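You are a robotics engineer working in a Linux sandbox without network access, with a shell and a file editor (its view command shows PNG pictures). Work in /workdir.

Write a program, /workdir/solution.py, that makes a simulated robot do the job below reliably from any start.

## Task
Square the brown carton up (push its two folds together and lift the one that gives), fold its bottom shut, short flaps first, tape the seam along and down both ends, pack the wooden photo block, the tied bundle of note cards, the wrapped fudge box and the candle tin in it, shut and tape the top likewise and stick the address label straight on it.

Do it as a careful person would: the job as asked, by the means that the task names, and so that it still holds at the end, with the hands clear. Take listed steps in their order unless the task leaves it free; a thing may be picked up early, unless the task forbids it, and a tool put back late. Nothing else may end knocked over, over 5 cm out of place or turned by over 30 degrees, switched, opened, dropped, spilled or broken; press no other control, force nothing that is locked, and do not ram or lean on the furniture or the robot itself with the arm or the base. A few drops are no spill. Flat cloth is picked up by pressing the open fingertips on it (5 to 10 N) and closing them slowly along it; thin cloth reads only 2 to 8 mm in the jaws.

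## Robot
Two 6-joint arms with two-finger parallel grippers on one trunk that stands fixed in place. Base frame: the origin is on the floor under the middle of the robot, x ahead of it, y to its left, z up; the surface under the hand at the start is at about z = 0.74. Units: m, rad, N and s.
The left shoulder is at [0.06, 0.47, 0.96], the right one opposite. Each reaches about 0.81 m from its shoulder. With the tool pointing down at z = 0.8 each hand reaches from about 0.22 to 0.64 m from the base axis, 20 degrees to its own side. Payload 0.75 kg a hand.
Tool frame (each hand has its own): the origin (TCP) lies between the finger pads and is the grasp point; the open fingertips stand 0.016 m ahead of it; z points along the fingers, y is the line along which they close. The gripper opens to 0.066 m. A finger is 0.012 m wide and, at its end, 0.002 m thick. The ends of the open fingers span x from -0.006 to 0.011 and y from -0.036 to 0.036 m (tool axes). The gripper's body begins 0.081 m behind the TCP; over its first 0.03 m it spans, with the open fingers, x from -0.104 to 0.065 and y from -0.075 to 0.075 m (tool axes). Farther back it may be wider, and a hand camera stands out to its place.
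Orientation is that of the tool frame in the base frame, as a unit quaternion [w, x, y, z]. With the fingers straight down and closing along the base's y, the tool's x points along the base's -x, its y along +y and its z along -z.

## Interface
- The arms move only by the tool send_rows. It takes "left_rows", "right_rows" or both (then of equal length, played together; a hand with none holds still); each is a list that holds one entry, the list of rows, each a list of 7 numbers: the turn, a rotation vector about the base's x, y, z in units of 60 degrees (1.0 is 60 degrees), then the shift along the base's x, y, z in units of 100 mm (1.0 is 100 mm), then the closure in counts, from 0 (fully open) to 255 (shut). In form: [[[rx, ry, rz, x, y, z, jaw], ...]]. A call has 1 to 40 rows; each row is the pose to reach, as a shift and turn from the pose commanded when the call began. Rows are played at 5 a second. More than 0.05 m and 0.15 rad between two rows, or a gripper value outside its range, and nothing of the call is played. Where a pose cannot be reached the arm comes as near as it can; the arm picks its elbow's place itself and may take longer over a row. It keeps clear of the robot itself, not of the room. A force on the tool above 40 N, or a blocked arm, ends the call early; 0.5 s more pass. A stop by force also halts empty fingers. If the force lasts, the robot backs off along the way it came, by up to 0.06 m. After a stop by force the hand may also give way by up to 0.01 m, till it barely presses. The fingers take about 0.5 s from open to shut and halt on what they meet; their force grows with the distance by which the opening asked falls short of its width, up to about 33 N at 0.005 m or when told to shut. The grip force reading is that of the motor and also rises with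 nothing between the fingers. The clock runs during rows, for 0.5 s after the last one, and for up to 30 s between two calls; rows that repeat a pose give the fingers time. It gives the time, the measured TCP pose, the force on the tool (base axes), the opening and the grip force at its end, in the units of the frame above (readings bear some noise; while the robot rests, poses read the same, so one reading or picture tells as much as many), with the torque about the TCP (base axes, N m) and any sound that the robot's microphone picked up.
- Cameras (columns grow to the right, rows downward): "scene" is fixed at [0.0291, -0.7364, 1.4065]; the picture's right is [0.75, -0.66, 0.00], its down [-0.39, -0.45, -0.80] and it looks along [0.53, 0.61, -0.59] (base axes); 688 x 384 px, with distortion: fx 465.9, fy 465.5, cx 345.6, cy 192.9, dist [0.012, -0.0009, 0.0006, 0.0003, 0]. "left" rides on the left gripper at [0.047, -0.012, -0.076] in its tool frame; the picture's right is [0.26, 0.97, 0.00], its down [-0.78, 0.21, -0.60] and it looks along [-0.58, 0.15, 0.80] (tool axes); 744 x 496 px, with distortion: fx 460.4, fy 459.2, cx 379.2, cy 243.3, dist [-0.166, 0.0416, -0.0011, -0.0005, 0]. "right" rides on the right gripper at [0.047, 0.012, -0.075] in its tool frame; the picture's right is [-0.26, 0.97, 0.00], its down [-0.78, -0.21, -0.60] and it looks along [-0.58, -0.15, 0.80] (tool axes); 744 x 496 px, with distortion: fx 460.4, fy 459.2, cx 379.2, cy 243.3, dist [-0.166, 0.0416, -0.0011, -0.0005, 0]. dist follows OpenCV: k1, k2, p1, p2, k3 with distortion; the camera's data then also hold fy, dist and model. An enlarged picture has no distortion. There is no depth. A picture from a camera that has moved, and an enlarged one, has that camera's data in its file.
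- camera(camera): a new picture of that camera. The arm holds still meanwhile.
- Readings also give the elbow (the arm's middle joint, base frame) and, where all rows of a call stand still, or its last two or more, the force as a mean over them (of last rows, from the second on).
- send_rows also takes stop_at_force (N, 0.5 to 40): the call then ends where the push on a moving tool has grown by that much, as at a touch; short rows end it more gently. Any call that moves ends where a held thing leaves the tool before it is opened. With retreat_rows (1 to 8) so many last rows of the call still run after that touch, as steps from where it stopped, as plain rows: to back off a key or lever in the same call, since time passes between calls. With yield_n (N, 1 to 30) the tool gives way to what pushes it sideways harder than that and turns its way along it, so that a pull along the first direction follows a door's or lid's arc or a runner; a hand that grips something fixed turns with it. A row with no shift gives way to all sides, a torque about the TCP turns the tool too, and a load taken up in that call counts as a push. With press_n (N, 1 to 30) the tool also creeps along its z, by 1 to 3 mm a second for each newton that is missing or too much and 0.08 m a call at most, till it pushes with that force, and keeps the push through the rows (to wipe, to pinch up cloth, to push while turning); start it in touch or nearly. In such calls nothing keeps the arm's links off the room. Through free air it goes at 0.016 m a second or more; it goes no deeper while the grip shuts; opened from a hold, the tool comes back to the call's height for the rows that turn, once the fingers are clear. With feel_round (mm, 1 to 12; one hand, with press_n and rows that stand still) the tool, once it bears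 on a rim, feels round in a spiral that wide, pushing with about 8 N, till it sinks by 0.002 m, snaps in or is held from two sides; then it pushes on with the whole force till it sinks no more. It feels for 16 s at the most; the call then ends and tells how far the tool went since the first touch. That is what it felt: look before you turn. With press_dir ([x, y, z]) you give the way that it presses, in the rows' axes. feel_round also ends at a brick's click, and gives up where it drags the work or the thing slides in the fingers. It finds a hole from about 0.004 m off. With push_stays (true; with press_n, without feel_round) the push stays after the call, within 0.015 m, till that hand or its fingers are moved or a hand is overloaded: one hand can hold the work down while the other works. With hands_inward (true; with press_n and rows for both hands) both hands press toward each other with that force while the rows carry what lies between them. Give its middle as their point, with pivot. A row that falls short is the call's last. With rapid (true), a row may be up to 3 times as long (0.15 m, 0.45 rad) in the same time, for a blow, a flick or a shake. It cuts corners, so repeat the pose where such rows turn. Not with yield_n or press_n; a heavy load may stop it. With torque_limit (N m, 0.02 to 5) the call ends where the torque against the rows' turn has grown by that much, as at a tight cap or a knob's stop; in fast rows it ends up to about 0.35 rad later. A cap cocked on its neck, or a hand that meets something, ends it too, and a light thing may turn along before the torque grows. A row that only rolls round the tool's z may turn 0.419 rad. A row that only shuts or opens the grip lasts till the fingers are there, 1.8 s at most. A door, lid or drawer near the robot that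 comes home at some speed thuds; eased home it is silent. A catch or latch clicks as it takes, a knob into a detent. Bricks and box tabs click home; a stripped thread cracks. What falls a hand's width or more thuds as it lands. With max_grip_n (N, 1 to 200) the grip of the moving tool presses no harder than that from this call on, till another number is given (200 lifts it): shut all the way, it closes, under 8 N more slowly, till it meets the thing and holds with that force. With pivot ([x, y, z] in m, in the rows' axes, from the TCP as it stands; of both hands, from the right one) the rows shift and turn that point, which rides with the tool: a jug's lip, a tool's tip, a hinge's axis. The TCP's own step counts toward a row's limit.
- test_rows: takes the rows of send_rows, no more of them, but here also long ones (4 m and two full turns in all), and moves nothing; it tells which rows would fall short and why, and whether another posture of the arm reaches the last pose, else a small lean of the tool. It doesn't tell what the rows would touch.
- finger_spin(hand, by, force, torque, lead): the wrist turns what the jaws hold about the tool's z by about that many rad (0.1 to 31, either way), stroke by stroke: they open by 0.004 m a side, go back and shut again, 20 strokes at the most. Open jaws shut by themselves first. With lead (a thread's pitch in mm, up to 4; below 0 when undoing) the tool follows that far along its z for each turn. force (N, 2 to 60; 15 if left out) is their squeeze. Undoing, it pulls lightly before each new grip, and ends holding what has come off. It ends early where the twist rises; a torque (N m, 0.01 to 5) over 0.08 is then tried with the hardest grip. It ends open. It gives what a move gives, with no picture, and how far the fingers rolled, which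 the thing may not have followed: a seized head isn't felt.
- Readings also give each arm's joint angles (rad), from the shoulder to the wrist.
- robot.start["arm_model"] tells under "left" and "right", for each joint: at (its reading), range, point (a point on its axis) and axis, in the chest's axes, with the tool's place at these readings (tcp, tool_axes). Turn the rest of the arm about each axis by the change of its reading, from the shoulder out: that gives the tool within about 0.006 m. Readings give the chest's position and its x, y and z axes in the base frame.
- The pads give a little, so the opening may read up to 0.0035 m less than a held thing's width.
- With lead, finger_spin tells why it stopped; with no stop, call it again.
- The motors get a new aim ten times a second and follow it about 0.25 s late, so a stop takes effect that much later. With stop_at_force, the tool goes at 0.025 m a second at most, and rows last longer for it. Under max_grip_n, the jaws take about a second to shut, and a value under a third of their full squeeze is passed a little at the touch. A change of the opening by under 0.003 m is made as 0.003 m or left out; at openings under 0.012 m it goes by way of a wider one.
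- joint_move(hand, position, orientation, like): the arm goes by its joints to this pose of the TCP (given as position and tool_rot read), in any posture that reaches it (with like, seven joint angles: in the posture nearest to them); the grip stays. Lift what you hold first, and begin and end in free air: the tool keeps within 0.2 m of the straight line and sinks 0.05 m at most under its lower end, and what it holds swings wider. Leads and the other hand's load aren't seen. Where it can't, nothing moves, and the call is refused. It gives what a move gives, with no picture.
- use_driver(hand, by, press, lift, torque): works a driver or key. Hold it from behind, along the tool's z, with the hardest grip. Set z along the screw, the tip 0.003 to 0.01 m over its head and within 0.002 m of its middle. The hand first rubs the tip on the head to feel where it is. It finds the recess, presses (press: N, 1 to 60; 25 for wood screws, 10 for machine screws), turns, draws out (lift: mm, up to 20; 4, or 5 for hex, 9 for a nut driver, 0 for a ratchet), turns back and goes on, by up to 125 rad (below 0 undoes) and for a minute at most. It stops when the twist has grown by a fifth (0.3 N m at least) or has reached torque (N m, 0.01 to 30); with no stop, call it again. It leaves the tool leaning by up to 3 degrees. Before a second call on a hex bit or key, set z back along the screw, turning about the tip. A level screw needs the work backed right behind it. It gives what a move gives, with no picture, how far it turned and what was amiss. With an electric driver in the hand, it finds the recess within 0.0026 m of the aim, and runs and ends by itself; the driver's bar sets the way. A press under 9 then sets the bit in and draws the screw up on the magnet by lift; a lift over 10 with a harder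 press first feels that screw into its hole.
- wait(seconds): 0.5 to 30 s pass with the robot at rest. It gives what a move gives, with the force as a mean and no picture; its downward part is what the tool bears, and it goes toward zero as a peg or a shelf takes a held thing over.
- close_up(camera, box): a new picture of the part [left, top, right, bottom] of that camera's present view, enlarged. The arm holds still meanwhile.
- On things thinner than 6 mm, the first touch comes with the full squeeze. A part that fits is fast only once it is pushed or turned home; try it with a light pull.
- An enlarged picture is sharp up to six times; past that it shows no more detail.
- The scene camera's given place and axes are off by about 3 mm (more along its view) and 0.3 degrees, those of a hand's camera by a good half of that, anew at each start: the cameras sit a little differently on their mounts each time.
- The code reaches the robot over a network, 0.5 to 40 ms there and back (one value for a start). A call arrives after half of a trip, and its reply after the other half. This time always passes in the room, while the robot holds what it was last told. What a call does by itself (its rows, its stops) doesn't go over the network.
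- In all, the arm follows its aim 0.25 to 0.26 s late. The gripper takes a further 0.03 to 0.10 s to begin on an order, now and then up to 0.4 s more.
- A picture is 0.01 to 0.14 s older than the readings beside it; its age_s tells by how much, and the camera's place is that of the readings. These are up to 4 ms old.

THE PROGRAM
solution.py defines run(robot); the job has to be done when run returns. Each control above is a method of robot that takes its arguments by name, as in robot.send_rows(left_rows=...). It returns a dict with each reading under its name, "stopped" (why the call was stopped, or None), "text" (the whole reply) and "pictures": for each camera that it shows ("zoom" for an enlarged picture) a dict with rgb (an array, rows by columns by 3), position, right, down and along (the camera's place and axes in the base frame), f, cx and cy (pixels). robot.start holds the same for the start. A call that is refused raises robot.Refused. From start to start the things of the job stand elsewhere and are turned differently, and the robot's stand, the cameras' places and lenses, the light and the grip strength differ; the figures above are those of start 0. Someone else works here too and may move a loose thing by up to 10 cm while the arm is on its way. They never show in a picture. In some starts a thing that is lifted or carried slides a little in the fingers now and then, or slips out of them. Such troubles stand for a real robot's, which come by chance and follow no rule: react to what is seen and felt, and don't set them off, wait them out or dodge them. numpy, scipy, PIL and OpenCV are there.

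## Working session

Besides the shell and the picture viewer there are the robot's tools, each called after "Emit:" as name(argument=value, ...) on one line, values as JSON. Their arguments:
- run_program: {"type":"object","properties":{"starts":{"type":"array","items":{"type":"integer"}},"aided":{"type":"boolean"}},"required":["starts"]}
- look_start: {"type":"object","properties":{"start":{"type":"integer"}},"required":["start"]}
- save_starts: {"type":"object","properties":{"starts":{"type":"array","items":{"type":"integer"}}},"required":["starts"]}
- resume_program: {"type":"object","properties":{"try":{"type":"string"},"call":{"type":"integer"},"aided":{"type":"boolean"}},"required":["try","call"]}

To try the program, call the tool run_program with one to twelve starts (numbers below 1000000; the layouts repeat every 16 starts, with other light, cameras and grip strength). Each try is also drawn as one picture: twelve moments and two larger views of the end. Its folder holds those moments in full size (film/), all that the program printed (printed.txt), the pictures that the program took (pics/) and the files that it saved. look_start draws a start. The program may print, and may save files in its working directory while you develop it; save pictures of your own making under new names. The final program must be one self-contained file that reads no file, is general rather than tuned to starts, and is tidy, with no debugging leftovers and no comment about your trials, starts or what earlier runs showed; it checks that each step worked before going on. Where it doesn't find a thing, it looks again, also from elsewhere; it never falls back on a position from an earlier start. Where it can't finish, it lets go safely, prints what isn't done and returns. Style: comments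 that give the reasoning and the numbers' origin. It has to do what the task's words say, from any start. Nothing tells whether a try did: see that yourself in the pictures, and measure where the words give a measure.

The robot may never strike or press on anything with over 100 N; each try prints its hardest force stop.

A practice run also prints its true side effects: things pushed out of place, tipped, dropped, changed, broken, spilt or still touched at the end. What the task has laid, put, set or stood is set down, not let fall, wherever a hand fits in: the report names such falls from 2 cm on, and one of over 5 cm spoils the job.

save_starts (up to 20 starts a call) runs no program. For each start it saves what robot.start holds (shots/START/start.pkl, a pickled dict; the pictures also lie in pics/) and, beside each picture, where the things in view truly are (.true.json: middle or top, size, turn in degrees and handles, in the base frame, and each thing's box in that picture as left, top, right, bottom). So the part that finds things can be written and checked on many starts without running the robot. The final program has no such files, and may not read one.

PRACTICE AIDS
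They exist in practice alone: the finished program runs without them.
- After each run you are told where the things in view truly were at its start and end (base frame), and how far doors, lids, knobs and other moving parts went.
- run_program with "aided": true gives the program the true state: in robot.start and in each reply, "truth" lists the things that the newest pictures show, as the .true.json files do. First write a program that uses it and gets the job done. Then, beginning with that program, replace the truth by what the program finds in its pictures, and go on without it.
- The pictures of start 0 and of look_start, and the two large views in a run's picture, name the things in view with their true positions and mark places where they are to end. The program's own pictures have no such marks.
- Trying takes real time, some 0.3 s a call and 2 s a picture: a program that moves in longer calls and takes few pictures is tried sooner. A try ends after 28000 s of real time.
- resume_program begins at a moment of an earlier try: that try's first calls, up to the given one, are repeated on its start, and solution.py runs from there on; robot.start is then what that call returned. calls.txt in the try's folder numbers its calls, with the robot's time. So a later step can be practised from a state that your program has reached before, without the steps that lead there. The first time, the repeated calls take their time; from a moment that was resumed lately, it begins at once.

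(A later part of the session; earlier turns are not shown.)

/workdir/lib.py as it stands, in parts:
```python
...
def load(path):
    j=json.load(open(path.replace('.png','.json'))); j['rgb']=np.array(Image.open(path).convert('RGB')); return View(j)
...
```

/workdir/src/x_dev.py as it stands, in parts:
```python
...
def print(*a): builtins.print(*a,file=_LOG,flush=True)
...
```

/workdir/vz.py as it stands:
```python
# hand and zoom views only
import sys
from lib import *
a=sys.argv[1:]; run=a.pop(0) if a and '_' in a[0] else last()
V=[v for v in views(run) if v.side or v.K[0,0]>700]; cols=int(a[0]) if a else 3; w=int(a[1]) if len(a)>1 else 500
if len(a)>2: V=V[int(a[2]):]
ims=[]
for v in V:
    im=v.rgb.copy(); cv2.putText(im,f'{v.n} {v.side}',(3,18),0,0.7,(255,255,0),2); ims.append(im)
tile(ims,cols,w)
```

```bash
cd /workdir && cat src/d_arm.py src/e_calib.py src/x_dev.py
```

```text
# A soft joint comes to rest short of its aim: by its friction (rad, against the way it last moved) and by its
# share of the weight (rad per N m). Both are this arm type's figures, from commanded against read angles.
FRICTION_LAG = vec(4.3, 11.0, 9.3, 3.5, 2.7, 5.5) * 1e-3
WEIGHT_LAG = vec(0.0, 2.0, 2.1, 12.0, 7.7, 0.0) * 1e-3
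SOFTNESS = vec(13.5, 4.0, 4.5, 13.0, 6.0, 50.0) * 1e-3  # rad per N m that a joint gives under a push


def at_tip(p, R):
    """The tool pose that puts the fingertips at p."""
    return pose(p - R[:, 2] * TIP, R)


def tip_of(T):
    return T[:3, 3] + T[:3, 2] * TIP


def quaternion(R):
    x, y, z, w = Rotation.from_matrix(R).as_quat()
    return [float(w), float(x), float(y), float(z)]


class Arm:
    """One arm. `read` and `cmd` are in the motors' terms; `pose` and `goal` are true poses in the room."""

    def __init__(self, side, start):
        self.side = side
        self.chain = Chain(start["arm_model"][side], np.array(start["chest position"]), side)
        self.offset = np.zeros(6)  # true minus read joint angles, found by calibration
        self.way = np.zeros(6)  # -1..1: the way each joint last moved
        self.trim = np.zeros(6)  # what settling has added to the command
        self.load, self.load_at = 0.0, np.zeros(3)
        self.push, self.push_at = np.zeros(3), vec(0, 0, TIP)  # the force that the tool is to exert, and where
        self.jaw = OPEN
        self.astray = False  # the robot's commanded pose is known only roughly
        self.take(start)
        self.mount = inv(self.read) @ View(start["pictures"][side]).T
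        self.rest()

    def take(self, reply):
        s = self.side
        w, x, y, z = reply[s + "_tool_rot"]
        self.read = pose(reply[s + "_position"], Rotation.from_quat([x, y, z, w]).as_matrix())
        joints = np.delete(np.array(reply[s + "_joint angles"]), 2) * self.chain.sign
        self.flip = joints[4] < 0
        q = self.chain.ik(self.read, self.flip)
        self.q_read = joints if q is None or np.abs(q - joints).max() > 0.02 else q
        self.force = np.array(reply[s + "_contact_force"])
        self.torque = np.array(reply[s + "_ft_torque"])
        self.width = reply[s + "_gripper_width"]

    @property
    def q(self):
        return self.q_read + self.offset

    @property
    def pose(self):
        return self.chain.fk(self.q)

    @property
    def tip(self):
        return tip_of(self.pose)

    @property
    def lag(self):
        """How far the tool is from where it was sent."""
        return self.pose[:3, 3] - self.goal[:3, 3]

    def rest(self):
        """The commanded pose is the measured one, as at the start and after a stop."""
        self.cmd, self.goal, self.q_goal = self.read.copy(), self.pose, self.q
        self.way, self.trim = np.zeros(6), np.zeros(6)

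    def reaches(self, T, margin=0.05):
        q = self.chain.ik(T, self.flip)
        return q is not None and self.chain.margin(q - self.offset) > margin

    def command(self, T):
        """The motor angles to ask for so that the tool comes to rest at the true pose T."""
        q = self.chain.ik(T, self.flip)
        if q is None or self.chain.margin(q - self.offset) < -0.1:
            raise Failed(f"the {self.side} arm can't reach {np.round(T[:3, 3], 3)}")
        self.way = np.clip(self.way + (q - self.q_goal) / 0.003, -1, 1)
        self.trim *= np.exp(-np.abs(q - self.q_goal) / 0.1)
        self.goal, self.q_goal = T, q
        sag = WEIGHT_LAG * self.chain.weight_torques(q, self.load, self.load_at)
        give = SOFTNESS * self.chain.push_torques(q, self.push, self.push_at)
        q = q - self.offset - sag + give + FRICTION_LAG * self.way + self.trim
        return np.clip(q, self.chain.low + 0.01, self.chain.high - 0.01)


class Rig:
    """The robot: both arms, moved by true poses, and the cameras."""

    def __init__(self, robot):
        self.robot = robot
        self.left, self.right = self.arms = [Arm(side, robot.start) for side in SIDES]
        self.scene_fix = np.eye(4)  # from the scene camera's given pose to its calibrated one

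    def call(self, name, **args):
        reply = getattr(self.robot, name)(**args)
        if "left_position" in reply:
            for arm in self.arms:
                arm.take(reply)
        return reply

    def play(self, paths, jaws=None, **options):
        """Move arms along lists of true poses, together. Returns False if the call was stopped."""
        count = max(len(p) for p in paths.values())
        jaws = {arm: (jaws or {}).get(arm, arm.jaw) for arm in paths}
        steps = []
        last = {arm: arm.cmd for arm in paths}
        for i in range(count):
            to = {arm: arm.chain.fk(arm.command(p[min(i, len(p) - 1)])) for arm, p in paths.items()}
            # A row may be 0.05 m and 0.15 rad long.
            n = max(len(line(last[arm], to[arm], 0.048, 0.145)) for arm in paths)
            steps += [{arm: blend(last[arm], to[arm], (k + 1) / n) for arm in paths} for k in range(n)]
            last = to
        for i in range(0, len(steps), 40):
            args = {}
            for arm in paths:
                rows = [np.r_[rotvec(s[arm][:3, :3] @ arm.cmd[:3, :3].T) / (60 * DEG),
                              (s[arm][:3, 3] - arm.cmd[:3, 3]) * 10, jaws[arm]].tolist() for s in steps[i:i + 40]]
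                args[arm.side + "_rows"] = [rows]
            reply = self.call("send_rows", **args, **options)
            for arm in paths:
                arm.cmd, arm.jaw = steps[i:i + 40][-1][arm], jaws[arm]
            if not self.went_well(reply, paths):
                return False
        return True

    def went_well(self, reply, moved):
        if reply["stopped"] and "now the measured one" in reply["text"]:
            for arm in self.arms:
                arm.rest()
        elif reply["stopped"] or "out of reach" in reply["text"]:
            for arm in moved:
                arm.rest()
                arm.astray = True
        else:
            return True
        return False

    def go(self, arm, *poses, step=0.025, turn=0.1, jaw=None, **options):
        """Straight lines through the poses."""
        path = []
        for T in poses:
            path += line(path[-1] if path else arm.goal, T, step, turn)
        return self.play({arm: path}, None if jaw is None else {arm: jaw}, **options)

    def both(self, left, right, step=0.025, turn=0.1, jaws=None, **options):
        goals = dict(zip(self.arms, (left, right)))
        n = max(len(line(arm.goal, T, step, turn)) for arm, T in goals.items())
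        return self.play({arm: [blend(arm.goal, T, (i + 1) / n) for i in range(n)] for arm, T in goals.items()},
                         jaws, **options)

    def shift(self, arm, d, **options):
        return self.go(arm, shifted(arm.goal, d), **options)

    def grip(self, arm, jaw, **options):
        return self.play({arm: [arm.goal]}, {arm: jaw}, **options)

    def by_joints(self, arm, T):
        """Poses along the straight way in joint space, which keeps off the wrist's singular line."""
        q = arm.chain.ik(T, arm.flip)
        if q is None:
            raise Failed(f"the {arm.side} arm can't reach {np.round(T[:3, 3], 3)}")
        n = max(1, math.ceil(np.abs((q - arm.q_goal) * vec(2, 2, 2, 1, 1, 1)).max() / 0.11))
        return [arm.chain.fk(arm.q_goal + (q - arm.q_goal) * (i + 1) / n) for i in range(n)]

    def swing(self, arm, T, flip=False):
        """Through free air by the joints."""
        if flip == arm.flip and not arm.astray:
            return self.play({arm: self.by_joints(arm, T)})
        # joint_move can bend the wrist the other way, and it sets the commanded pose anew.
        before, arm.flip = arm.flip, flip
        try:
            q = arm.command(T)
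        finally:
            arm.flip = before
        arm.cmd, arm.astray = arm.chain.fk(q), False
        reply = self.call("joint_move", hand=arm.side, position=arm.cmd[:3, 3].tolist(),
                          orientation=quaternion(arm.cmd[:3, :3]), like=np.insert(q * arm.chain.sign, 2, 0).tolist())
        return self.went_well(reply, [arm])

    def settle(self, *arms, within=0.0015, tries=2):
        """In free air: trim the command until the readings say that the tool is at its goal."""
        for _ in range(tries):
            off = [arm for arm in arms if np.linalg.norm(arm.lag) > within]
            if not off:
                return
            for arm in off:
                miss = np.clip(arm.q_goal - arm.q, -0.04, 0.04)
                # A joint that must turn back has to cross its friction band first.
                back = (miss * arm.way < 0) & (np.abs(miss) > 0.002)
                arm.trim += np.where(miss * arm.way < 0, 0, 0.8 * miss)
                arm.way = np.where(back, 0.8 * np.sign(miss), arm.way)
            self.play({arm: [arm.goal] for arm in off})

    def look(self, source):
        """A picture from an arm's camera or, with None, from the scene camera; its pose is the calibrated one."""
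        name = source.side if source else "scene"
        return self.placed(View(self.call("camera", camera=name)["pictures"][name]), source)

    def zoom(self, source, box):
        reply = self.call("close_up", camera=source.side if source else "scene", box=[int(b) for b in box])
        return self.placed(View(reply["pictures"]["zoom"]), source)

    def placed(self, view, source):
        view.arm = source
        view.given = view.T
        if source:
            view.q_read, view.width = source.q_read.copy(), source.width
            view.T = source.pose @ source.mount
        else:
            view.T = self.scene_fix @ view.T
        return view


def skew(v):
    S = np.zeros(v.shape[:-1] + (3, 3))
    S[..., 0, 1], S[..., 0, 2], S[..., 1, 2] = -v[..., 2], v[..., 1], -v[..., 0]
    return S - np.swapaxes(S, -1, -2)


def nudged(T, d):
    """The pose T shifted by d[:3] and turned about its own origin by d[3:]."""
    return pose(T[:3, 3] + d[:3], rot(d[3:]) @ T[:3, :3])


def difference(A, B):
    return np.r_[A[:3, 3] - B[:3, 3], rotvec(A[:3, :3] @ B[:3, :3].T)]


def eye_pose(arm, eye, target, roll=0.0):
    """The tool pose that puts the arm's camera at `eye`, looking at `target`, rolled from upright."""
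    along = unit(np.subtract(target, eye))
    right = unit(np.cross(along, Z + 0.2 * X))
    return pose(eye, np.column_stack([right, np.cross(along, right), along]) @ rot_z(roll)) @ inv(arm.mount)


def feature_tracks(views):
    """Points of the room that show in three or more pictures: view, point and image ray of each sighting."""
    sift = cv2.SIFT_create(900, contrastThreshold=0.02)
    found = []
    for view in views:
        mask = None if view.arm is None else (~finger_mask(view, 12)).astype(np.uint8)
        keys, desc = sift.detectAndCompute(cv2.cvtColor(view.rgb, cv2.COLOR_RGB2GRAY), mask)
        if len(keys) < 10:
            found.append(None)
            continue
        # SIFT works on a doubled picture, which shifts its points by a quarter pixel.
        rays = view.rays(np.array([k.pt for k in keys]) - 0.25) @ view.T[:3, :3]
        found.append((rays[:, :2], np.sqrt(desc / desc.sum(1, keepdims=True))))
    links = []
    for i, j in itertools.combinations([k for k, f in enumerate(found) if f], 2):
        alike = found[i][1] @ found[j][1].T
        rows, best = np.arange(len(alike)), alike.argmax(1)
        first, mutual = alike[rows, best], alike.argmax(0)[best] == rows
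        alike[rows, best] = 0
        ok = np.flatnonzero(mutual & (1 - first < 0.55 * (1 - alike.max(1))))
        if len(ok) >= 16:
            inliers = cv2.findEssentialMat(found[i][0][ok], found[j][0][best[ok]], np.eye(3), cv2.USAC_ACCURATE,
                                           0.999, 1 / 460)[1]
            if inliers is not None and inliers.sum() >= 14:
                links += [(first[a], (i, a), (j, best[a])) for a in ok[inliers.ravel() > 0]]
    track = {}
    for _, a, b in sorted(links, reverse=True):
        A, B = track.setdefault(a, dict([a])), track.setdefault(b, dict([b]))
        if A is not B and not A.keys() & B.keys():
            A.update(B)
            track.update({item: A for item in B.items()})
    tracks = sorted({id(t): t for t in track.values() if len(t) >= 3}.values(), key=len, reverse=True)[:1200]
    seen = [(i, n, found[i][0][a]) for n, t in enumerate(tracks) for i, a in t.items()]
    return [np.array(column) for column in zip(*seen)] if seen else [np.zeros(0, int)] * 3


def finger_mask(view, grow):
    """Where the hand's own fingers are in its camera's picture."""
    mask = np.zeros((view.h, view.w), np.uint8)
    for side in (1, -1):
        corners = [(x * s, side * (view.width / 2 + y), TIP - back)
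                   for back, x, out in FINGER for s in (1, -1) for y in (0, out)]
        c = apply(inv(view.arm.mount), corners)
        # Draw the finger as a cloud of points, as a part of it lies behind the camera.
        pairs = np.array(list(itertools.combinations(c, 2)))
        s = np.linspace(0, 1, 12)[:, None, None]
        cloud = (pairs[:, 0] * s + pairs[:, 1] * (1 - s)).reshape(-1, 3)
        uv = view.project(cloud[cloud[:, 2] > 0.015], np.eye(4))
        cv2.fillConvexPoly(mask, cv2.convexHull(np.clip(uv, -3000, 3000).astype(np.int32)), 1)
    return cv2.dilate(mask, np.ones((2 * grow + 1,) * 2, np.uint8)) > 0


# Prior spread of the unknowns: an arm's joint offsets (the rolls carry most of the stated 2 to 6 degrees), its
# camera's seat (shift, turn), the same for the other arm, and the scene camera.
ARM_SPREAD = np.r_[0.007, 0.007, 0.007, 0.04, 0.02, 0.07, [0.0015] * 3, [0.003] * 3]
SPREAD = np.r_[ARM_SPREAD, ARM_SPREAD, [0.003] * 3, [0.005] * 3]


def bundle_adjust(rig, views):
    """Find the joint offsets and camera seats under which all pictures agree on where the room's features are."""
    cam, point, ray = feature_tracks(views)
    if len(cam) < 500:
        raise Failed("too few features to calibrate on")
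    n, m = len(views), point.max() + 1

    def predicted(x):
        poses = []
        for view in views:
            if view.arm is None:
                poses.append(nudged(view.given, x[24:]))
            else:
                own = x[12 * rig.arms.index(view.arm):][:12]
                poses.append(view.arm.chain.fk(view.q_read + own[:6]) @ view.arm.mount @ pose(own[6:9], rot(own[9:])))
        return np.array(poses)

    x = np.zeros(30)
    T = predicted(x)
    # First guess for the points: nearest to all their rays, drawn a little toward the back of the table.
    d = np.einsum("nij,nj->ni", T[cam, :3, :3], np.c_[ray, np.ones(len(ray))])
    across = np.eye(3) - d[:, :, None] * d[:, None, :] / (d * d).sum(1)[:, None, None]
    A, b = np.tile(1e-3 * np.eye(3), (m, 1, 1)), np.tile(1e-3 * vec(0.65, -0.2, 0.85), (m, 1))
    np.add.at(A, point, across)
    np.add.at(b, point, np.einsum("nij,nj->ni", across, T[cam, :3, 3]))
    P = np.linalg.solve(A, b[..., None])[..., 0]
    focal = np.minimum([view.K[0, 0] for view in views], 1200)[cam]
    # Each picture may stray from the model by the noise of its readings.
    stray = np.ravel([[5e-4] * 3 + [15e-4] * 3 if view.arm else [1e-4] * 6 for view in views])
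    for scale in [40, 30, 20, 14, 10, 7, 5, 3, 2, 1.5] + [1.0] * 10:
        R, w = T[cam, :3, :3], P[point] - T[cam, :3, 3]
        c = np.einsum("nji,nj->ni", R, w)
        depth = np.maximum(c[:, 2:], 0.05)
        miss = (c[:, :2] / depth - ray) * focal[:, None]
        size = np.linalg.norm(miss, axis=1)
        weight = (1 / (1 + (size / scale) ** 2) / max(0.6, scale / 2) ** 2)[:, None, None]
        D = np.concatenate([np.tile(np.eye(2), (len(c), 1, 1)), -(c[:, :2] / depth)[..., None]], 2)
        Jp = (D * (focal[:, None] / depth)[..., None]) @ R.transpose(0, 2, 1)
        Jc = np.concatenate([-Jp, Jp @ skew(w)], 2)
        Wc, Wp = weight * Jc.transpose(0, 2, 1), weight * Jp.transpose(0, 2, 1)
        U, V, W = np.zeros((n, 6, 6)), np.tile(400 * np.eye(3), (m, 1, 1)), np.zeros((n, 6, m, 3))
        gc, gp = np.zeros((n, 6)), np.zeros((m, 3))
        np.add.at(U, cam, Wc @ Jc)
        np.add.at(V, point, Wp @ Jp)
        np.add.at(gc, cam, (Wc @ miss[..., None])[..., 0])
        np.add.at(gp, point, (Wp @ miss[..., None])[..., 0])
        W[cam, :, point] = Wc @ Jp
        V = np.linalg.inv(V)
        WV, W = np.einsum("cinj,njk->cink", W, V, optimize=True).reshape(6 * n, -1), W.reshape(6 * n, -1)

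        def strays(x):
            return np.ravel([difference(a, b) for a, b in zip(T, predicted(x))]) / stray

        e = strays(x)
        J = np.c_[np.diag(1 / stray), np.transpose([(strays(x + 1e-5 * u) - e) / 1e-5 for u in np.eye(30)])]
        H = block_diag(block_diag(*U) - WV @ W.T, np.diag(SPREAD ** -2)) + J.T @ J
        step = -np.linalg.solve(H, np.r_[gc.ravel() - WV @ gp.ravel(), x / SPREAD ** 2] + J.T @ e)
        P -= np.einsum("nij,nj->ni", V, gp + (W.T @ step[:6 * n]).reshape(m, 3))
        T = np.array([nudged(a, s) for a, s in zip(T, step[:6 * n].reshape(n, 6))])
        x += step[6 * n:]
    good = np.bincount(cam[size < 1.5], minlength=n)
    return x, T, good, P[np.bincount(point[size < 1.0], minlength=m) >= 4]


def adopt(rig, views, x, poses):
    for arm, own in zip(rig.arms, x[:24].reshape(2, 12)):
        arm.offset, arm.mount = own[:6], arm.mount @ pose(own[6:9], rot(own[9:]))
        arm.goal, arm.q_goal = arm.pose, arm.q
    for view, T in zip(views, poses):
        view.T = T
        if view.arm is None:
            rig.scene_fix = T @ inv(view.given)


DOWN = aim(-Z, Y)
PARK = {"left": pose((0.27, 0.38, 1.06), DOWN), "right": pose((0.27, -0.58, 1.06), DOWN)}

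# Camera places (x, y, z, roll in degrees) for looking at the back of the table, where the leaflet gives features.
# They turn every joint both ways, which tells the offsets apart, and keep the hand above z = 0.92 and before
# x = 0.55, clear of all that stands on the table.
CALIBRATION_EYES = {
    "left": [(0.35, 0.3, 1.0, 120), (0.4, 0.3, 1.2, 60), (0.4, 0.2, 1.2, -60), (0.4, -0.1, 1.1, 0),
             (0.25, 0, 1.0, -120), (0.25, 0.3, 1.0, -120), (0.35, -0.1, 1.0, 120)],
    "right": [(0.35, 0, 1.1, 0), (0.3, -0.2, 1.2, 0), (0.25, -0.1, 1.1, -60), (0.25, -0.4, 1.0, 120),
              (0.4, -0.1, 1.2, -120), (0.3, -0.6, 1.1, 60), (0.35, -0.5, 1.0, -120)]}


def park(rig, *arms):
    for arm in arms:
        rig.swing(arm, PARK[arm.side])


def calibrate(rig):
    """The readings are off by a constant angle at each joint. Returns the pictures taken and the points seen."""
    views = []
    park(rig, rig.right)
    for arm in rig.arms:
        for x, y, z, roll in CALIBRATION_EYES[arm.side]:
            rig.swing(arm, eye_pose(arm, vec(x, y, z), vec(0.6, -0.2, 0.8), roll * DEG))
            views.append(rig.look(arm))
        park(rig, arm)
    scene = rig.look(None)
    views.append(scene)
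    for y in (-0.33, -0.13):
        middle = np.clip(scene.project(vec(0.7, y, 0.86)), (115, 64), (scene.w - 115, scene.h - 64))
        views.append(rig.zoom(None, np.r_[middle - (115, 64), middle + (115, 64)]))
    x, poses, good, points = bundle_adjust(rig, views)
    adopt(rig, views, x, poses)
    return views, points, x, good


import pickle, builtins, os, time, traceback
from PIL import Image
np.set_printoptions(suppress=True,precision=4,linewidth=200)
_LOG=open('out.txt','w')
def print(*a): builtins.print(*a,file=_LOG,flush=True)
RESUME=None
class _P(pickle.Pickler):
    def persistent_id(s,o): return o.__name__ if isinstance(o,type) and globals().get(o.__name__) is o and o.__module__=='<run_path>' else None
class _U(pickle.Unpickler):
    def persistent_load(s,n): return globals()[n]
class Dev(Rig):
    def __init__(s,robot):
        s.n=0; s.truth={}; s.now={}; s.log=[]; s.last=robot.start; s.marks={}; s.mem={}; s.npic=0
        Rig.__init__(s,robot); s.note(robot.start)
    def note(s,r):
        if r.get('truth'): s.now={t['name']:t for t in r['truth']}; s.truth.update(s.now)
    def call(s,name,**kw):
        r=Rig.call(s,name,**kw); s.n+=1; s.last=r; s.note(r)
        ex=[l for l in r['text'].split('\n') if not l.startswith(('left_','right_','chest','time','left joints','right joints','stops so far'))]
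        if ex and name not in('camera','close_up'): print(f'  [{s.n}] !',[e[:230] for e in ex])
        if 'time' in r: s.t=r['time']
        s.log.append((s.n,name,{k:v for k,v in kw.items() if 'rows' not in k},[(a.pose,a.goal,a.force,a.width) for a in s.arms],r.get('truth')))
        return r
    def play(s,paths,jaws=None,**kw):
        ok=Rig.play(s,paths,jaws,**kw)
        if ok: s.log.append((s.n,'stiff',{},[(a.side,a.chain.ik(a.cmd,a.flip),a.q_read.copy(),a.force,a.torque,a.way.copy(),a.load) for a in paths],None))
        return ok
    def placed(s,view,source):
        v=Rig.placed(s,view,source); d=dict(v.__dict__); d['arm']=source and source.side; d['truth']=s.now; d['mount']=source and source.mount
        d['hands']=[(a.q.copy(),a.width) for a in s.arms]
        d['rgb']=cv2.imencode('.png',v.rgb)[1]; os.makedirs('views',exist_ok=True); pickle.dump(d,open(f'views/{s.n:04d}.pkl','wb')); return v
    def show(s,a,tag=''):
        e=rotvec(a.pose[:3,:3]@a.goal[:3,:3].T)/DEG
        print(f"[{s.n}] {tag} {a.side[0]} tip={np.round(a.tip,4)} lag={np.round(a.lag*1000,1)} rot={np.round(e,1)} F={a.force} w={a.width}")
    def mark(s,name):
        st={k:v for k,v in s.__dict__.items() if k not in('robot','log','marks','last')}
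        os.makedirs('marks',exist_ok=True); f=open(f'marks/{name}.pkl','wb'); _P(f).dump(st); f.close(); print('== mark',name,'call',s.n)
    def cstate(s,tag='',src=None):
        v=s.look(src); c=s.now.get('brown carton')
        print(f'[{s.n}]',tag,c and (c['centre'],c['yaw'],c['tilt']),' '.join(''.join(w[0] for w in k[13:].replace(' flap','').split())+f"={t['now']:.1f}" for k,t in sorted(s.now.items()) if 'now' in t and 'carton' in k and abs(t['now'])>1.5 and k[13:] not in('back wall','right wall'))); return v
def upgrade(d):
    for a in d.arms:
        for k,v in dict(astray=False,push=np.zeros(3),push_at=vec(0,0,TIP)).items(): a.__dict__.setdefault(k,v)
def run(robot):
    if RESUME:
        d=Dev.__new__(Dev); d.__dict__.update(_U(open(f'/workdir/runs/{RESUME[0]}/marks/{RESUME[1]}.pkl','rb')).load()); d.robot=robot; d.log=[]; d.last=robot.start
        upgrade(d)
    else: d=Dev(robot)
    try: main(d,d.left,d.right)
    except Exception: print(traceback.format_exc())
    finally: pickle.dump(d.log,open('log.pkl','wb'))
def cframe(d):
    c=d.truth['brown carton']; c0=np.array(c['centre']); c0[2]=0.74
    ex=heading(c['yaw']*DEG); return c0,ex,np.cross(Z,ex)
def touch(d,arms,dirn=-Z,step=0.002,most=20):
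    todo=list(arms)
    for k in range(most):
        d.play({a:[shifted(a.goal,dirn*step)] for a in todo})
        for a in list(todo):
            if a.lag@-dirn>0.004: todo.remove(a); d.show(a,'touch')
        if not todo: break
```

```bash
cd /workdir && python3 vz.py 1 640; cat lib.py mk.sh dry.py des.py; cat e9.py e14.py e23.py e24.py e20.py
```

```text
import json,pickle,glob,os,sys,time
from PIL import Image
for _f in sorted(glob.glob('/workdir/src/[a-w]_*.py')): exec(compile(open(_f).read(),_f,'exec'))
np.set_printoptions(suppress=True,precision=4,linewidth=200)
def load(path):
    j=json.load(open(path.replace('.png','.json'))); j['rgb']=np.array(Image.open(path).convert('RGB')); return View(j)
def save(a,f='/workdir/v/m.png'): Image.fromarray(a).save(f)
class FakeRobot:
    def __init__(s,start): s.start=start
def fake_rig(n=0): return Rig(FakeRobot(pickle.load(open(f'/workdir/shots/{n}/start.pkl','rb'))))
def tile(ims,cols,w=None,f='/workdir/v/m.png'):
    if w: ims=[cv2.resize(i,(w,int(i.shape[0]*w/i.shape[1])),interpolation=cv2.INTER_AREA) for i in ims]
    H=max(i.shape[0] for i in ims);W=max(i.shape[1] for i in ims); M=np.zeros((H*((len(ims)+cols-1)//cols),W*cols,3),np.uint8)
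    for k,i in enumerate(ims): M[(k//cols)*H:(k//cols)*H+i.shape[0],(k%cols)*W:(k%cols)*W+i.shape[1]]=i if i.ndim==3 else i[...,None]
    save(M,f)
def views(run,rig=None):
    out=[]
    for f in sorted(glob.glob(f'/workdir/runs/{run}/views/*.pkl')):
        v=View.__new__(View); v.__dict__.update(pickle.load(open(f,'rb'))); v.rgb=cv2.imdecode(v.rgb,1); v.n=int(os.path.basename(f)[:4]); v.side=v.arm
        if v.arm:
            a=type('A',(),{})(); a.mount=v.mount; a.side=v.arm; v.arm=a
        out.append(v)
    return out
def last(): return sorted(os.listdir('/workdir/runs'))[-1]
def ortho(v,F,u0,u1,v0,v1,res=0.0005,grid=0.01):
    us=np.arange(u0,u1,res); vs=np.arange(v1,v0,-res)
    P=apply(F,np.stack(np.broadcast_arrays(us[None,:],vs[:,None],0.0),-1)); uv=v.project(P).astype(np.float32)
    im=cv2.remap(v.rgb,uv[...,0],uv[...,1],cv2.INTER_CUBIC)
    if grid:
        for a in np.arange(math.ceil(u0/grid),u1/grid):
            for b in np.arange(math.ceil(v0/grid),v1/grid):
                big=a%5==0 and b%5==0; c=(int(round((a*grid-u0)/res)),int(round((v1-b*grid)/res))); cv2.circle(im,c,2 if big else 1,(0,255,0) if big else (0,255,255),-1)
                if big: cv2.putText(im,f'{a*grid*1000:.0f},{b*grid*1000:.0f}',(c[0]+2,c[1]-3),0,0.33,(0,255,0))
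    return im
#!/bin/bash
cd /workdir; cat gunlib.py $@ > /tmp/e.py; ./build.sh /tmp/e.py
# offline kinematic dry run of the current solution.py experiment
import runpy,os,sys,pickle,numpy as np,builtins
os.makedirs('/tmp/dry',exist_ok=True); os.chdir('/tmp/dry')
g={'__name__':'<run_path>'}; exec(compile(open('/workdir/solution.py').read(),'solution.py','exec'),g)
Dev=g['Dev']; worst={}
def play(s,paths,jaws=None,**kw):
    n=max(len(p) for p in paths.values())
    for a,p in paths.items():
        m=9
        for T in p:
            q0=a.q_goal; a.command(T); q=a.q_goal; mm=a.chain.margin(q-a.offset)
            if np.abs(q-q0).max()>0.45: builtins.print('  JUMP',a.side,np.round(q0,2),np.round(q,2))
            if mm<m: m,qm=mm,q
        if m<0.12: builtins.print(f'  line {where()} {a.side} margin {m:.2f} q={np.round(qm,2)}')
        a.q_read=a.q_goal-a.offset
        if jaws and a in jaws: a.jaw=jaws[a]; a.width=0.066*(1-jaws[a]/255)
    s.n+=1; return True
def where():
    f=sys._getframe(); 
    while f.f_back and f.f_code.co_name!='main': f=f.f_back
    return open('/workdir/solution.py').read().split('\n')[f.f_lineno-1].strip()[:70]
Dev.play=play
def swing(s,a,T,flip=False):
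    if flip==a.flip: return play(s,{a:s.by_joints(a,T)})
    a.flip=flip; a.command(T); a.q_read=a.q_goal-a.offset; return True
Dev.swing=swing
class Any(dict):
    def __missing__(s,k): return Any()
Dev.call=lambda s,*a,**k:Any(); Dev.look=Dev.zoom=Dev.cstate=Dev.show=Dev.mark=Dev.settle=lambda s,*a,**k:None
for k in('szoom','gstate','touch','walls','rel'): g[k]=lambda *a,**k:None
g['print']=lambda *a:None
run,mark=g['RESUME']
d=Dev.__new__(Dev); d.__dict__.update(g['_U'](open(f'/workdir/runs/{run}/marks/{mark}.pkl','rb')).load()); d.log=[]; d.last={'text':''}
g['upgrade'](d)
for e in pickle.load(open(f'/workdir/runs/{run}/log.pkl','rb')):
    for t in e[4] or []: d.truth.setdefault(t['name'],t)
g['main'](d,d.left,d.right); builtins.print('dry ok')
from lib import *
exec(open('gunlib.py').read())
rig=fake_rig(11); L,R=rig.arms
def skin(T,w=0,beyond=0): return apply(T,np.r_[HAND_SKIN,finger_skin(w,beyond)])
def hh(A,B,wa=0,wb=0):
    a,b=skin(A,wa),skin(B,wb)
    return min(clearance(a,[s.moved(B) for s in HAND]),clearance(b,[s.moved(A) for s in HAND]),np.linalg.norm(apply(A,finger_skin(wa,0.02))[:,None]-apply(B,finger_skin(wb,0.02))[None],axis=2).min())
def mg(arm,Ts,flip=False):
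    Q=[arm.chain.ik(T,flip) for T in Ts]
    if any(q is None for q in Q): return -1
    return round(float(min(arm.chain.margin(q) for q in Q)),2)
def box(x,y,psi): return pose((x,y,TABLE),rot_z((psi+180)*DEG))
RESUME=('030_start11','dragged')
def main(d,L,R):
    F=carton_frame(d); c0,ex,ey=cframe(d); P=lambda x,y,z:apply(F,(x,y-0.02,z))
    def RL(a): return aim(ex*math.sin(a*DEG)-Z*math.cos(a*DEG),-ex)
    def RR(a): return aim(-ex*math.sin(a*DEG)-Z*math.cos(a*DEG),-ex)
    def hook(p,a=17): return at_tip(p,RR(a))@pose((0,0.033,0))
    R.push_at=vec(0,-0.033,TIP)
    def state(): print('    L',np.round(apply(inv(F),L.tip)*1e3,1),np.round(L.force@F[:3,:3],1),'R',np.round(apply(inv(F)@R.pose,R.push_at)*1e3,1),np.round(R.force@F[:3,:3],1),'dist',round(1e3*np.linalg.norm(L.tip-apply(R.pose,R.push_at)),1))
    d.play({L:d.by_joints(L,at_tip(P(-0.112,0,0.07),RL(30))),R:d.by_joints(R,hook(P(0.252,0,0.07)))},{L:SHUT,R:OPEN})
    d.both(at_tip(P(-0.112,0,-0.002),RL(30)),hook(P(0.252,0,-0.004)),step=0.008); state(); zero=apply(R.pose,R.push_at)[2]-0.74
    h=0.0078
    d.both(at_tip(P(-0.112,0,0.001),RL(30)),hook(P(0.252,0,0.016)),step=0.008)
    d.go(R,hook(P(0.252,0,zero+h)),step=0.008); d.settle(R,within=0.0005); state()
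    d.both(at_tip(P(-0.102,0,0.001),RL(30)),hook(P(0.238,0,zero+h)),step=0.004); state()
    L.push=ex*22-Z*2; R.push=-ex*22; d.both(L.goal,R.goal); state()
    x0=(L.tip-c0)@ex+0.1015
    B=lambda th,r=0.138:P(x0+0.1+r*math.cos(th*DEG),0,0.0035+r*math.sin(th*DEG))
    th0=2
    for th,f in ((10,22),(20,14),(35,8),(55,3)):
        ths=np.linspace(th0,th,max(1,(th-th0)//3)+1)[1:]; m=(th+th0)/2*DEG; th0=th
        R.push=-(ex*math.cos(m)+Z*math.sin(m))*f; L.push=ex*f*math.cos(m)-Z*2
        d.play({R:[hook(B(t)) for t in ths],L:[L.goal]}); state()
    d.cstate('open'); d.mark('open')
    L.push=R.push=np.zeros(3)
    pA,pC=L.tip,apply(R.pose,R.push_at); e1=unit(pC-pA); slope=math.asin(e1[2]); span=lambda th:math.sqrt(0.2**2+0.14**2+2*0.2*0.14*math.cos(th*DEG))
    extra=np.linalg.norm(pC-pA)-span(55); print('extra',extra)
    def hold(s):
        th,mx,my,mz,yaw,sl,roll,bl,br=s
        M=rot_z(yaw*DEG)@rot_y(-sl*DEG)@rot(X,-roll*DEG); e1,e2,e3=M.T; h=(span(th)+extra)/2; m=vec(mx,my,mz)
        def tool(z): return np.column_stack([-e2,np.cross(z,-e2),z])
        return at_tip(m-e1*h,tool(e1*math.cos(bl*DEG)-e3*math.sin(bl*DEG))),at_tip(m+e1*h,tool(-e1*math.cos(br*DEG)-e3*math.sin(br*DEG)))@pose((0,0.033,0))
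    s0=vec(55,*(pA+pC)/2,math.atan2(e1[1],e1[0])/DEG,slope/DEG,0,60+slope/DEG,73-slope/DEG)
    for s1,n in (((65,0.42,-0.12,0.74+0.10,-90,0,0,50,45),12),((65,0.42,-0.12,0.74+0.19,-90,0,20,15,15),12),((65,0.42,-0.12,0.74+0.19,-90,0,90,0,0),16),((70,0.42,-0.12,0.74+0.138,-80,0,90,0,0),10),((100,0.42,-0.12,0.74+0.138,-75,0,90,0,0),10),((135,0.42,-0.12,0.74+0.138,-70,0,90,0,0),12)):
        s1=vec(*s1); PP=[hold(s0+(s1-s0)*(k+1)/n) for k in range(n)]; s0=s1
        d.play({L:[p[0] for p in PP],R:[p[1] for p in PP]}); state(); d.cstate(s1[0])
    d.mark('bent')
    for th in (110,90,70,50):
        s1=s0.copy(); s1[0]=th; PP=[hold(s0+(s1-s0)*(k+1)/6) for k in range(6)]; s0=s1
        d.play({L:[p[0] for p in PP],R:[p[1] for p in PP]}); d.cstate(th)
    d.mark('standing')
RESUME=('041_start11','shorts')
def main(d,L,R):
    B=box_frame(d); print(B[:3,3]); P=lambda *p:apply(B,p); ex,ey=B[:3,0],B[:3,1]
    def short(s,th,r,ax):
        t=th*DEG; p=vec(0.098-r*math.sin(t)+0.006*math.cos(t),0.015,0.163+r*math.cos(t)+0.006*math.sin(t))*vec(s,1,1)
        return at_tip(P(*p),lean(B,s*ax,-6,(-1,0,0)))
    rr=lambda t:np.interp(t,(0,90,140),(0.05,0.042,0.04)); ax=lambda t:np.interp(t,(0,90,130,150),(40,30,16,8))
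    def arc(a,b,f):
        ts=np.linspace(a,b,int(abs(b-a)/10)+2)[1:]
        for s,arm in ((-1,L),(1,R)): arm.push=-f*(s*ex*math.cos(b*DEG)+Z*math.sin(b*DEG))
        d.play({L:[short(-1,t,rr(t),ax(t)) for t in ts],R:[short(1,t,rr(t),ax(t)) for t in ts]}); d.cstate(b); rel(d,B,L,R)
    d.both(short(-1,60,0.045,35),short(1,60,0.045,35))
    arc(60,130,5); d.call('wait',seconds=30); d.cstate('held'); arc(130,60,0)
    arc(60,130,5); arc(130,143,5); arc(143,60,0)
    arc(60,130,5); arc(130,143,5); d.call('wait',seconds=15); d.cstate('held'); arc(143,60,0)
    d.both(shifted(L.goal,Z*0.1-ex*0.05),shifted(R.goal,Z*0.1+ex*0.05)); d.call('wait',seconds=30); d.cstate('free'); d.mark('shorts')
    d.both(short(-1,60,0.045,35),short(1,60,0.045,35))
    arc(60,130,5); arc(130,155,5); d.call('wait',seconds=5); d.cstate('held'); d.look(L); arc(155,60,0)
    d.both(shifted(L.goal,Z*0.1-ex*0.05),shifted(R.goal,Z*0.1+ex*0.05)); d.cstate('free'); d.mark('shorts2')
RESUME=('042_start11','shorts2')
def main(d,L,R):
    B=box_frame(d); P=lambda *p:apply(B,p); ex,ey=B[:3,0],B[:3,1]
    T=at_tip(P(0,-0.0718,0.207),lean(B,15,0,(0,1,0)))
    if R.chain.margin(R.chain.ik(T))<R.chain.margin(R.chain.ik(T@pose(R=rot_z(math.pi)))): T=T@pose(R=rot_z(math.pi))
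    print(R.chain.ik(T))
    d.play({L:d.by_joints(L,PARK['left']),R:d.by_joints(R,shifted(T,Z*0.07))},{R:100}); d.go(R,T); d.grip(R,SHUT); d.show(R); d.cstate('pinched')
    B2=pose((0.375,-0.01,TABLE),rot_z(-50*DEG)); M=inv(B)@T
    d.play({R:[blend(B,B2,s)@M for s in np.linspace(0,1,16)[1:]]}); d.settle(R); d.grip(R,100); d.shift(R,Z*0.07); d.cstate('moved')
    B=box_frame(d); print(B[:3,3]); ex,ey=B[:3,0],B[:3,1]; B=B2 if B[0,0]<0 else B; ex,ey=B[:3,0],B[:3,1]
    def long(s,th):
        r=0.055; t=th*DEG; p=vec(0,0.069-r*math.sin(t)+0.006*math.cos(t),0.167+r*math.cos(t)+0.006*math.sin(t))*vec(1,-s,1)
        p[0]=s*np.interp(th,(50,90),(0,0.008))
        return at_tip(P(*p),lean(B,s*35,-s*33,(0,s,0)))
    d.play({L:d.by_joints(L,shifted(long(-1,-15),Z*0.06)),R:d.by_joints(R,shifted(long(1,-15),Z*0.06))},{L:SHUT,R:SHUT})
    d.both(long(-1,-15),long(1,-15)); d.cstate('pre'); print(L.q,R.q)
    def arc2(a,b,f):
        ts=np.linspace(a,b,int(abs(b-a)/8)+2)[1:]
        for s,arm in ((-1,L),(1,R)): arm.push=-f*(-s*ey*math.cos(b*DEG)+Z*math.sin(b*DEG))
        d.play({L:[long(-1,t) for t in ts],R:[long(1,t) for t in ts]}); d.cstate(b); rel(d,B,L,R)
    for a,b,f in ((-15,25,3),(25,60,6),(60,90,6)): arc2(a,b,f)
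    d.call('wait',seconds=7)
    arc2(90,30,0); d.both(shifted(L.goal,Z*0.05-ex*0.05),shifted(R.goal,Z*0.05+ex*0.05)); d.cstate('free'); d.mark('longs')
    T=at_tip(P(-0.06,0,0.23),lean(B,-20,0,(0,-1,0)))
    d.play({L:d.by_joints(L,T),R:d.by_joints(R,PARK['right'])},{L:110,R:OPEN})
    L.push=-Z*10; d.go(L,at_tip(P(-0.06,0,0.171),T[:3,:3]),step=0.006); d.cstate('hold'); rel(d,B,L)
    d.look(R); print(d.truth['red tape gun'],R.offset); d.mem['B']=B; d.mark('hold')
    G=gun_frame(d); H=grip_b()
    for delta in np.arange(2,12,0.5)*DEG:
        PP,A=gun_path(R,G,H,vec(0.42,-0.48,0),gun_at(P(0.2,0,0.125),-ex,0),delta)
        if all(R.chain.margin(R.chain.ik(T,True)-R.offset)>0.03 and R.chain.ik(T,True)[3]>0 for T in PP): break
    print('delta',delta/DEG)
    d.swing(R,shifted(PP[0],Z*0.2),True); d.show(R); print(R.q); R.flip=True
    d.go(R,shifted(PP[0],Z*0.05)); d.settle(R); d.go(R,PP[0],step=0.015); d.show(R); d.grip(R,SHUT); d.show(R); d.look(R); gstate(d,H)
    d.play({R:PP[1:8]}); d.show(R); d.look(R); gstate(d,H)
    R.load,R.load_at=0.3,apply(inv(H),(-0.13,0.045,0))
    d.play({R:PP[8:]}); d.show(R); d.look(R); gstate(d,H)
    R.load=0.4
    d.play({R:A}); d.show(R); print(R.q); d.look(R); gstate(d,H); szoom(d,P(0.2,0,0.2),90)
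    d.mem.update(H=H,B=B); d.mark('gun')
RESUME=('050_start11','gun')
def main(d,L,R):
    d.cstate(); B=box_frame(d); P=lambda *p:apply(B,p); ex,ey=B[:3,0],B[:3,1]; s=-ex; print(B[:3,3])
    H=inv(pose((0.007-0.008,0.0025,0.005)))@d.mem['H']; d.mem.update(H=H,B=B); R.push_at=inv(H)[:3,3]
    def st(tag):
        G=R.pose@inv(H); print(f'[{d.n}]',tag,'roller',np.round(apply(inv(B),G[:3,3])*1e3,1),'F',np.round(R.force@B[:3,:3],1),'LF',np.round(L.force@B[:3,:3],1)); d.cstate()
    def go(x,z,al,f=(0,0),**kw):
        R.push=-ex*f[0]-Z*f[1]; d.go(R,gun_at(P(x,0,z),s,al*DEG)@H,step=0.008,**kw); st((x,z,al))
    R.load=0.75
    go(0.14,0.119,25)
    go(0.114,0.119,25,(3,0))
    go(0.114,0.175,25,(3,0))
    go(0.113,0.19,25,(0,0)); go(0.095,0.19,20,(0,0)); go(0.095,0.179,20,(0,3))
    go(0.06,0.179,10,(0,3))
    go(0.02,0.179,0,(0,3)); szoom(d,P(0.06,0,0.16))
    L.push=np.zeros(3); d.shift(L,Z*0.03); d.shift(L,-ex*0.07+ey*0.03+Z*0.02); Rl=lean(B,-15,40,(-1,-0.3,0)); Rl=Rl if Rl[2,0]>0 else Rl@rot_z(math.pi)
    d.swing(L,at_tip(P(-0.13,0.057,0.22),Rl)); d.go(L,at_tip(P(-0.04,0.057,0.2),Rl),jaw=SHUT); print(L.q)
    L.push=-Z*12; d.go(L,at_tip(P(-0.04,0.057,0.171),Rl),step=0.008); rel(d,B,L); d.mark('half')
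    go(-0.03,0.179,-15,(0,3)); go(-0.07,0.179,-30,(0,3)); go(-0.10,0.179,-42,(0,3)); d.look(L)
    go(-0.122,0.181,-45,(0,0)); go(-0.122,0.163,-45); go(-0.114,0.163,-45,(-3,0));
    go(-0.114,0.14,-45,(-3,0)); go(-0.114,0.118,-45,(-3,0)); d.look(L); d.mark('down')
    for al in (-40,-35,-30,-25,-20): go(-0.114,0.118,al,(-3,0))
    go(-0.14,0.118,-20); d.mark('off')
def main(d,L,R):
    views,points,x,good=calibrate(d); print(good); d.mem.update(points=points,x=x); d.mark('calib')
    for a,eyes in ((L,((0.36,0.25,1.17,0),(0.36,0.07,1.17,0))),(R,((0.36,-0.12,1.2,0),(0.36,-0.3,1.2,10),(0.36,-0.48,1.2,-20),(0.36,-0.64,1.2,0)))):
        for e in eyes:
            d.swing(a,eye_pose(a,vec(*e[:3]),vec(0.41,e[1],TABLE),e[3]*DEG)); d.look(a)
        park(d,a)
    d.look(None); d.mark('survey')
```

View /workdir/v/m.png

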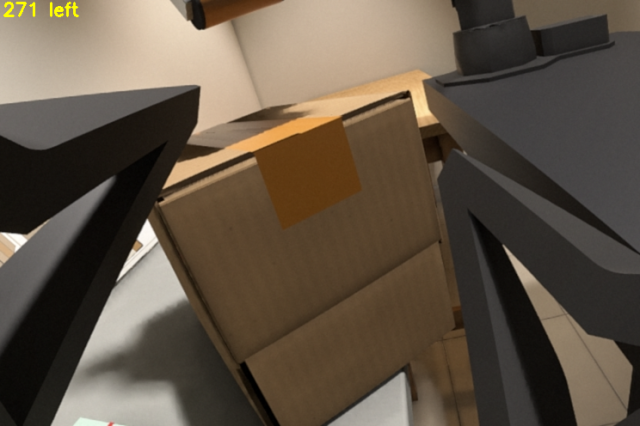

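```bash
cd /workdir && cat layouts.py; python3 - <<'E'
import json,glob
for n in range(16):
    T={}
    for f in glob.glob(f'shots/{n}/pics/*.true.json')+glob.glob(f'shots/{n}/*.true.json'):
        j=json.load(open(f)); j=j if isinstance(j,list) else j.get('things',j)
        for t in j: T[t['name']]=t
    s=f'{n:2d} '
    for k,t in T.items():
        if 'flap' in k or 'wall' in k: continue
        c=t.get('centre') or t.get('top')
        if any(w in k for w in('carton','block','cards','fudge','tin','gun','address')): s+=f"{k.split()[-1][:4] if 'fudge' not in k else 'fudg'}({c[0]:.2f},{c[1]:.2f},{t.get('yaw',0):.0f}) "
    print(s)
print(list(T))
E
```

```text
from lib import *
def truth(n):
    seen={}
    for f in glob.glob(f'/workdir/shots/{n}/pics/*.true.json'):
        j=json.load(open(f)); j=j if isinstance(j,list) else [v for v in j.values() if isinstance(v,list)][0]
        for t in j: seen[t['name']]=t
    return seen
if __name__=='__main__':
    ims=[]; names={}
    for n in range(16):
        T=truth(n); im=np.full((300,470,3),255,np.uint8); S=400
        px=lambda p:(int((0.45-p[1])*S),int((0.9-p[0])*S))
        for x in np.arange(0.2,0.9,0.1): cv2.line(im,px((x,0.45)),px((x,-0.75)),(225,225,225))
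        for y in np.arange(-0.7,0.45,0.1): cv2.line(im,px((0.15,y)),px((0.9,y)),(225,225,225) if abs(y)>.01 else (150,150,255))
        def rect(F,a,b,c,d,col): cv2.polylines(im,[np.array([px(apply(F,(x,y,0))) for x,y in((a,c),(b,c),(b,d),(a,d))])],True,col,1,cv2.LINE_AA)
        for k,t in T.items():
            names[k]=t
            if k.startswith('brown carton '): continue
            c=t.get('centre') or t.get('top'); F=pose(c,rot_z(t.get('yaw',0)*DEG))
            if k=='brown carton': rect(F,-.1,.24,-.118,.118,(150,90,0)); rect(F,-.1,.24,-.048,.048,(150,90,0))
            elif k=='red tape gun':
                rect(F,-.152,-.019,-.027,-.005,(255,0,0)); cv2.circle(im,px(apply(F,(.04,.012,0))),int(.0535*S),(255,0,0)); cv2.circle(im,px(apply(F,(.1455,-.0475,0))),5,(0,0,0))
            else:
                s=t['size']; rect(F,-s[0]/2,s[0]/2,-s[1]/2,s[1]/2,(0,120,0)); cv2.putText(im,k.split()[-1][:5],px(c),0,0.3,(0,0,0))
        cv2.putText(im,str(n),(5,20),0,0.6,(0,0,0),2); cv2.rectangle(im,(0,0),(469,299),(0,0,0)); ims.append(im)
    tile(ims,4)
    for k,t in names.items():
        if 'flap' not in k: print(json.dumps(t)[:260])
 0 cart(0.43,-0.19,-98) bloc(0.38,0.14,-179) insi(0.39,-0.18,-98) card(0.40,0.02,-112) fudg(0.48,0.18,86) tin(0.30,-0.03,-81) labe(0.54,0.02,-74) 
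 1 cart(0.44,-0.07,-117) bloc(0.34,0.16,94) insi(0.40,-0.05,-117) card(0.43,0.30,155) fudg(0.31,0.26,103) tin(0.46,0.13,-135) labe(0.57,0.23,-75) 
 2 cart(0.48,-0.10,-77) bloc(0.34,0.04,-90) insi(0.44,-0.11,-77) card(0.47,0.10,-127) fudg(0.37,0.16,-38) tin(0.49,0.22,71) labe(0.64,0.13,-69) 
 3 cart(0.33,-0.24,-85) bloc(0.36,-0.03,-15) insi(0.29,-0.25,-85) card(0.47,-0.04,-48) fudg(0.32,0.07,96) tin(0.42,0.08,16) labe(0.58,-0.05,-99) leaf(0.72,-0.36,-91) 
 4 cart(0.43,-0.22,-71) bloc(0.41,0.17,-85) insi(0.39,-0.23,-71) card(0.37,-0.04,19) fudg(0.34,0.07,-98) tin(0.31,0.18,35) labe(0.57,0.10,-78) leaf(0.72,-0.28,-91) 
 5 cart(0.44,-0.12,-111) bloc(0.34,0.11,-27) insi(0.40,-0.10,-111) card(0.47,0.08,-93) fudg(0.36,0.25,-118) tin(0.55,0.28,92) labe(0.57,0.14,-103) 
 6 cart(0.46,-0.23,-92) bloc(0.39,-0.05,-76) insi(0.41,-0.23,-92) card(0.50,-0.07,76) fudg(0.43,0.19,-26) tin(0.49,0.06,142) labe(0.63,0.06,-85) 
 7 cart(0.39,-0.07,-82) bloc(0.32,0.09,-87) insi(0.34,-0.07,-82) card(0.45,0.17,-148) fudg(0.35,0.16,-88) tin(0.41,0.28,54) labe(0.61,0.12,-84) 
 8 bloc(0.38,0.12,-81) insi(0.44,-0.12,-104) card(0.55,0.06,112) fudg(0.33,-0.03,-20) tin(0.49,0.15,-80) labe(0.60,0.18,-96) 
 9 cart(0.45,-0.10,-90) bloc(0.35,0.09,-87) insi(0.41,-0.10,-90) card(0.44,0.13,171) fudg(0.34,0.18,23) tin(0.32,0.28,67) labe(0.60,0.12,-73) 
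10 cart(0.45,-0.18,-71) bloc(0.37,0.08,-50) insi(0.41,-0.19,-71) card(0.48,0.01,180) fudg(0.52,0.18,-101) tin(0.41,0.19,-26) labe(0.59,0.02,-68) 
11 cart(0.48,-0.06,-69) bloc(0.36,0.18,-88) insi(0.44,-0.08,-69) card(0.50,0.12,-100) fudg(0.34,0.27,54) tin(0.49,0.31,-110) labe(0.60,0.21,-98) 
12 cart(0.43,-0.23,-107) bloc(0.32,0.01,-93) insi(0.39,-0.21,-107) card(0.29,-0.10,173) fudg(0.46,-0.00,-145) tin(0.37,0.10,-63) labe(0.59,0.04,-67) 
13 cart(0.38,-0.13,-62) bloc(0.37,0.09,-7) insi(0.34,-0.15,-62) card(0.48,0.07,118) fudg(0.35,0.21,23) tin(0.48,0.17,14) labe(0.58,0.07,-92) 
14 cart(0.46,-0.06,-79) bloc(0.32,0.08,146) insi(0.41,-0.07,-79) card(0.45,0.09,-95) fudg(0.30,0.26,26) tin(0.41,0.22,-83) labe(0.57,0.18,-53) 
15 cart(0.41,-0.12,-108) bloc(0.33,0.07,-99) insi(0.37,-0.10,-108) card(0.47,0.06,-57) fudg(0.40,0.17,76) tin(0.49,0.23,77) labe(0.59,0.15,-115) 
['brown carton', 'wooden photo block', 'brown carton inside', 'tied bundle of note cards', 'wrapped fudge box', 'candle tin', 'address label', 'brown carton back wall', 'brown carton back bottom flap', 'brown carton right wall', 'brown carton left wall', 'brown carton back top flap', 'brown carton front bottom flap', 'brown carton right bottom flap', 'brown carton left bottom flap', 'brown carton front top flap']
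```

Emit:
run_program(starts=[])

```text
refused: 1 to 12 whole numbers below 1000000
```

```bash
cd /workdir && python3 layouts.py | cut -c1-250
```

```text
{"name": "brown carton", "centre": [0.412, -0.117, 0.742], "size": [0.2, 0.096, 0.004], "yaw": -108.0, "tilt": 0, "foot_top_z": [0.74, 0.743], "box": [56, 39, 62, 48]}
{"name": "wooden photo block", "centre": [0.334, 0.068, 0.752], "size": [0.054, 0.076, 0.024], "yaw": -99.0, "tilt": 0, "foot_top_z": [0.74, 0.764], "box": [247, 28, 344, 144]}
{"name": "brown carton inside", "top": [0.372, -0.103, 0.813], "size": [0.188, 0.128], "yaw": -108.0}
{"name": "tied bundle of note cards", "centre": [0.471, 0.064, 0.75], "size": [0.052, 0.074, 0.02], "yaw": -57.0, "tilt": 0, "foot_top_z": [0.74, 0.76], "box": [217, 176, 298, 259]}
{"name": "wrapped fudge box", "centre": [0.403, 0.172, 0.757], "size": [0.05, 0.068, 0.034], "yaw": 76.0, "tilt": 0, "foot_top_z": [0.74, 0.774], "box": [344, 145, 431, 240]}
{"name": "candle tin", "centre": [0.489, 0.232, 0.757], "size": [0.052, 0.052, 0.035], "yaw": 77.0, "tilt": 0, "foot_top_z": [0.74, 0.775], "box": [389, 251, 440, 308]}
{"name": "address label", "centre": [0.593, 0.147, 0.815], "size": [0.076, 0.114, 0.0], "yaw": -115.0, "tilt": 0, "foot_top_z": [0.814, 0.816], "box": [244, 318, 370, 409]}
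{"name": "brown carton back wall", "centre": [0.368, -0.249, 0.751], "moves": "turns", "axis": [-0.95, 0.31, 0.0], "pivot": [0.337, -0.344, 0.749], "now": 178.0, "shut_open": [90.0, 0.0], "box": [-11, 1, 63, 126]}
{"name": "brown carton right wall", "centre": [0.358, -0.278, 0.744], "moves": "turns", "axis": [-0.95, 0.31, 0.0], "pivot": [0.38, -0.212, 0.743], "now": 2.0, "shut_open": [90.0, 0.0]}
{"name": "brown carton left wall", "centre": [0.421, -0.088, 0.748], "moves": "turns", "axis": [-0.95, 0.31, 0.0], "pivot": [0.399, -0.154, 0.749], "now": 2.0, "shut_open": [90.0, 0.0], "box": [32, 40, 159, 123]}
{"name": "label feeder", "centre": [0.593, 0.198, 0.777], "size": [0.12, 0.118, 0.075], "yaw": -53.0, "tilt": 0, "foot_top_z": [0.74, 0.815], "box": [155, 189, 352, 376]}
{"name": "carton leaflet", "centre": [0.725, -0.278, 0.873], "size": [0.42, 0.193, 0.265], "yaw": -91.0, "tilt": 0, "foot_top_z": [0.74, 1.005], "box": [-13, 286, 225, 518]}
```

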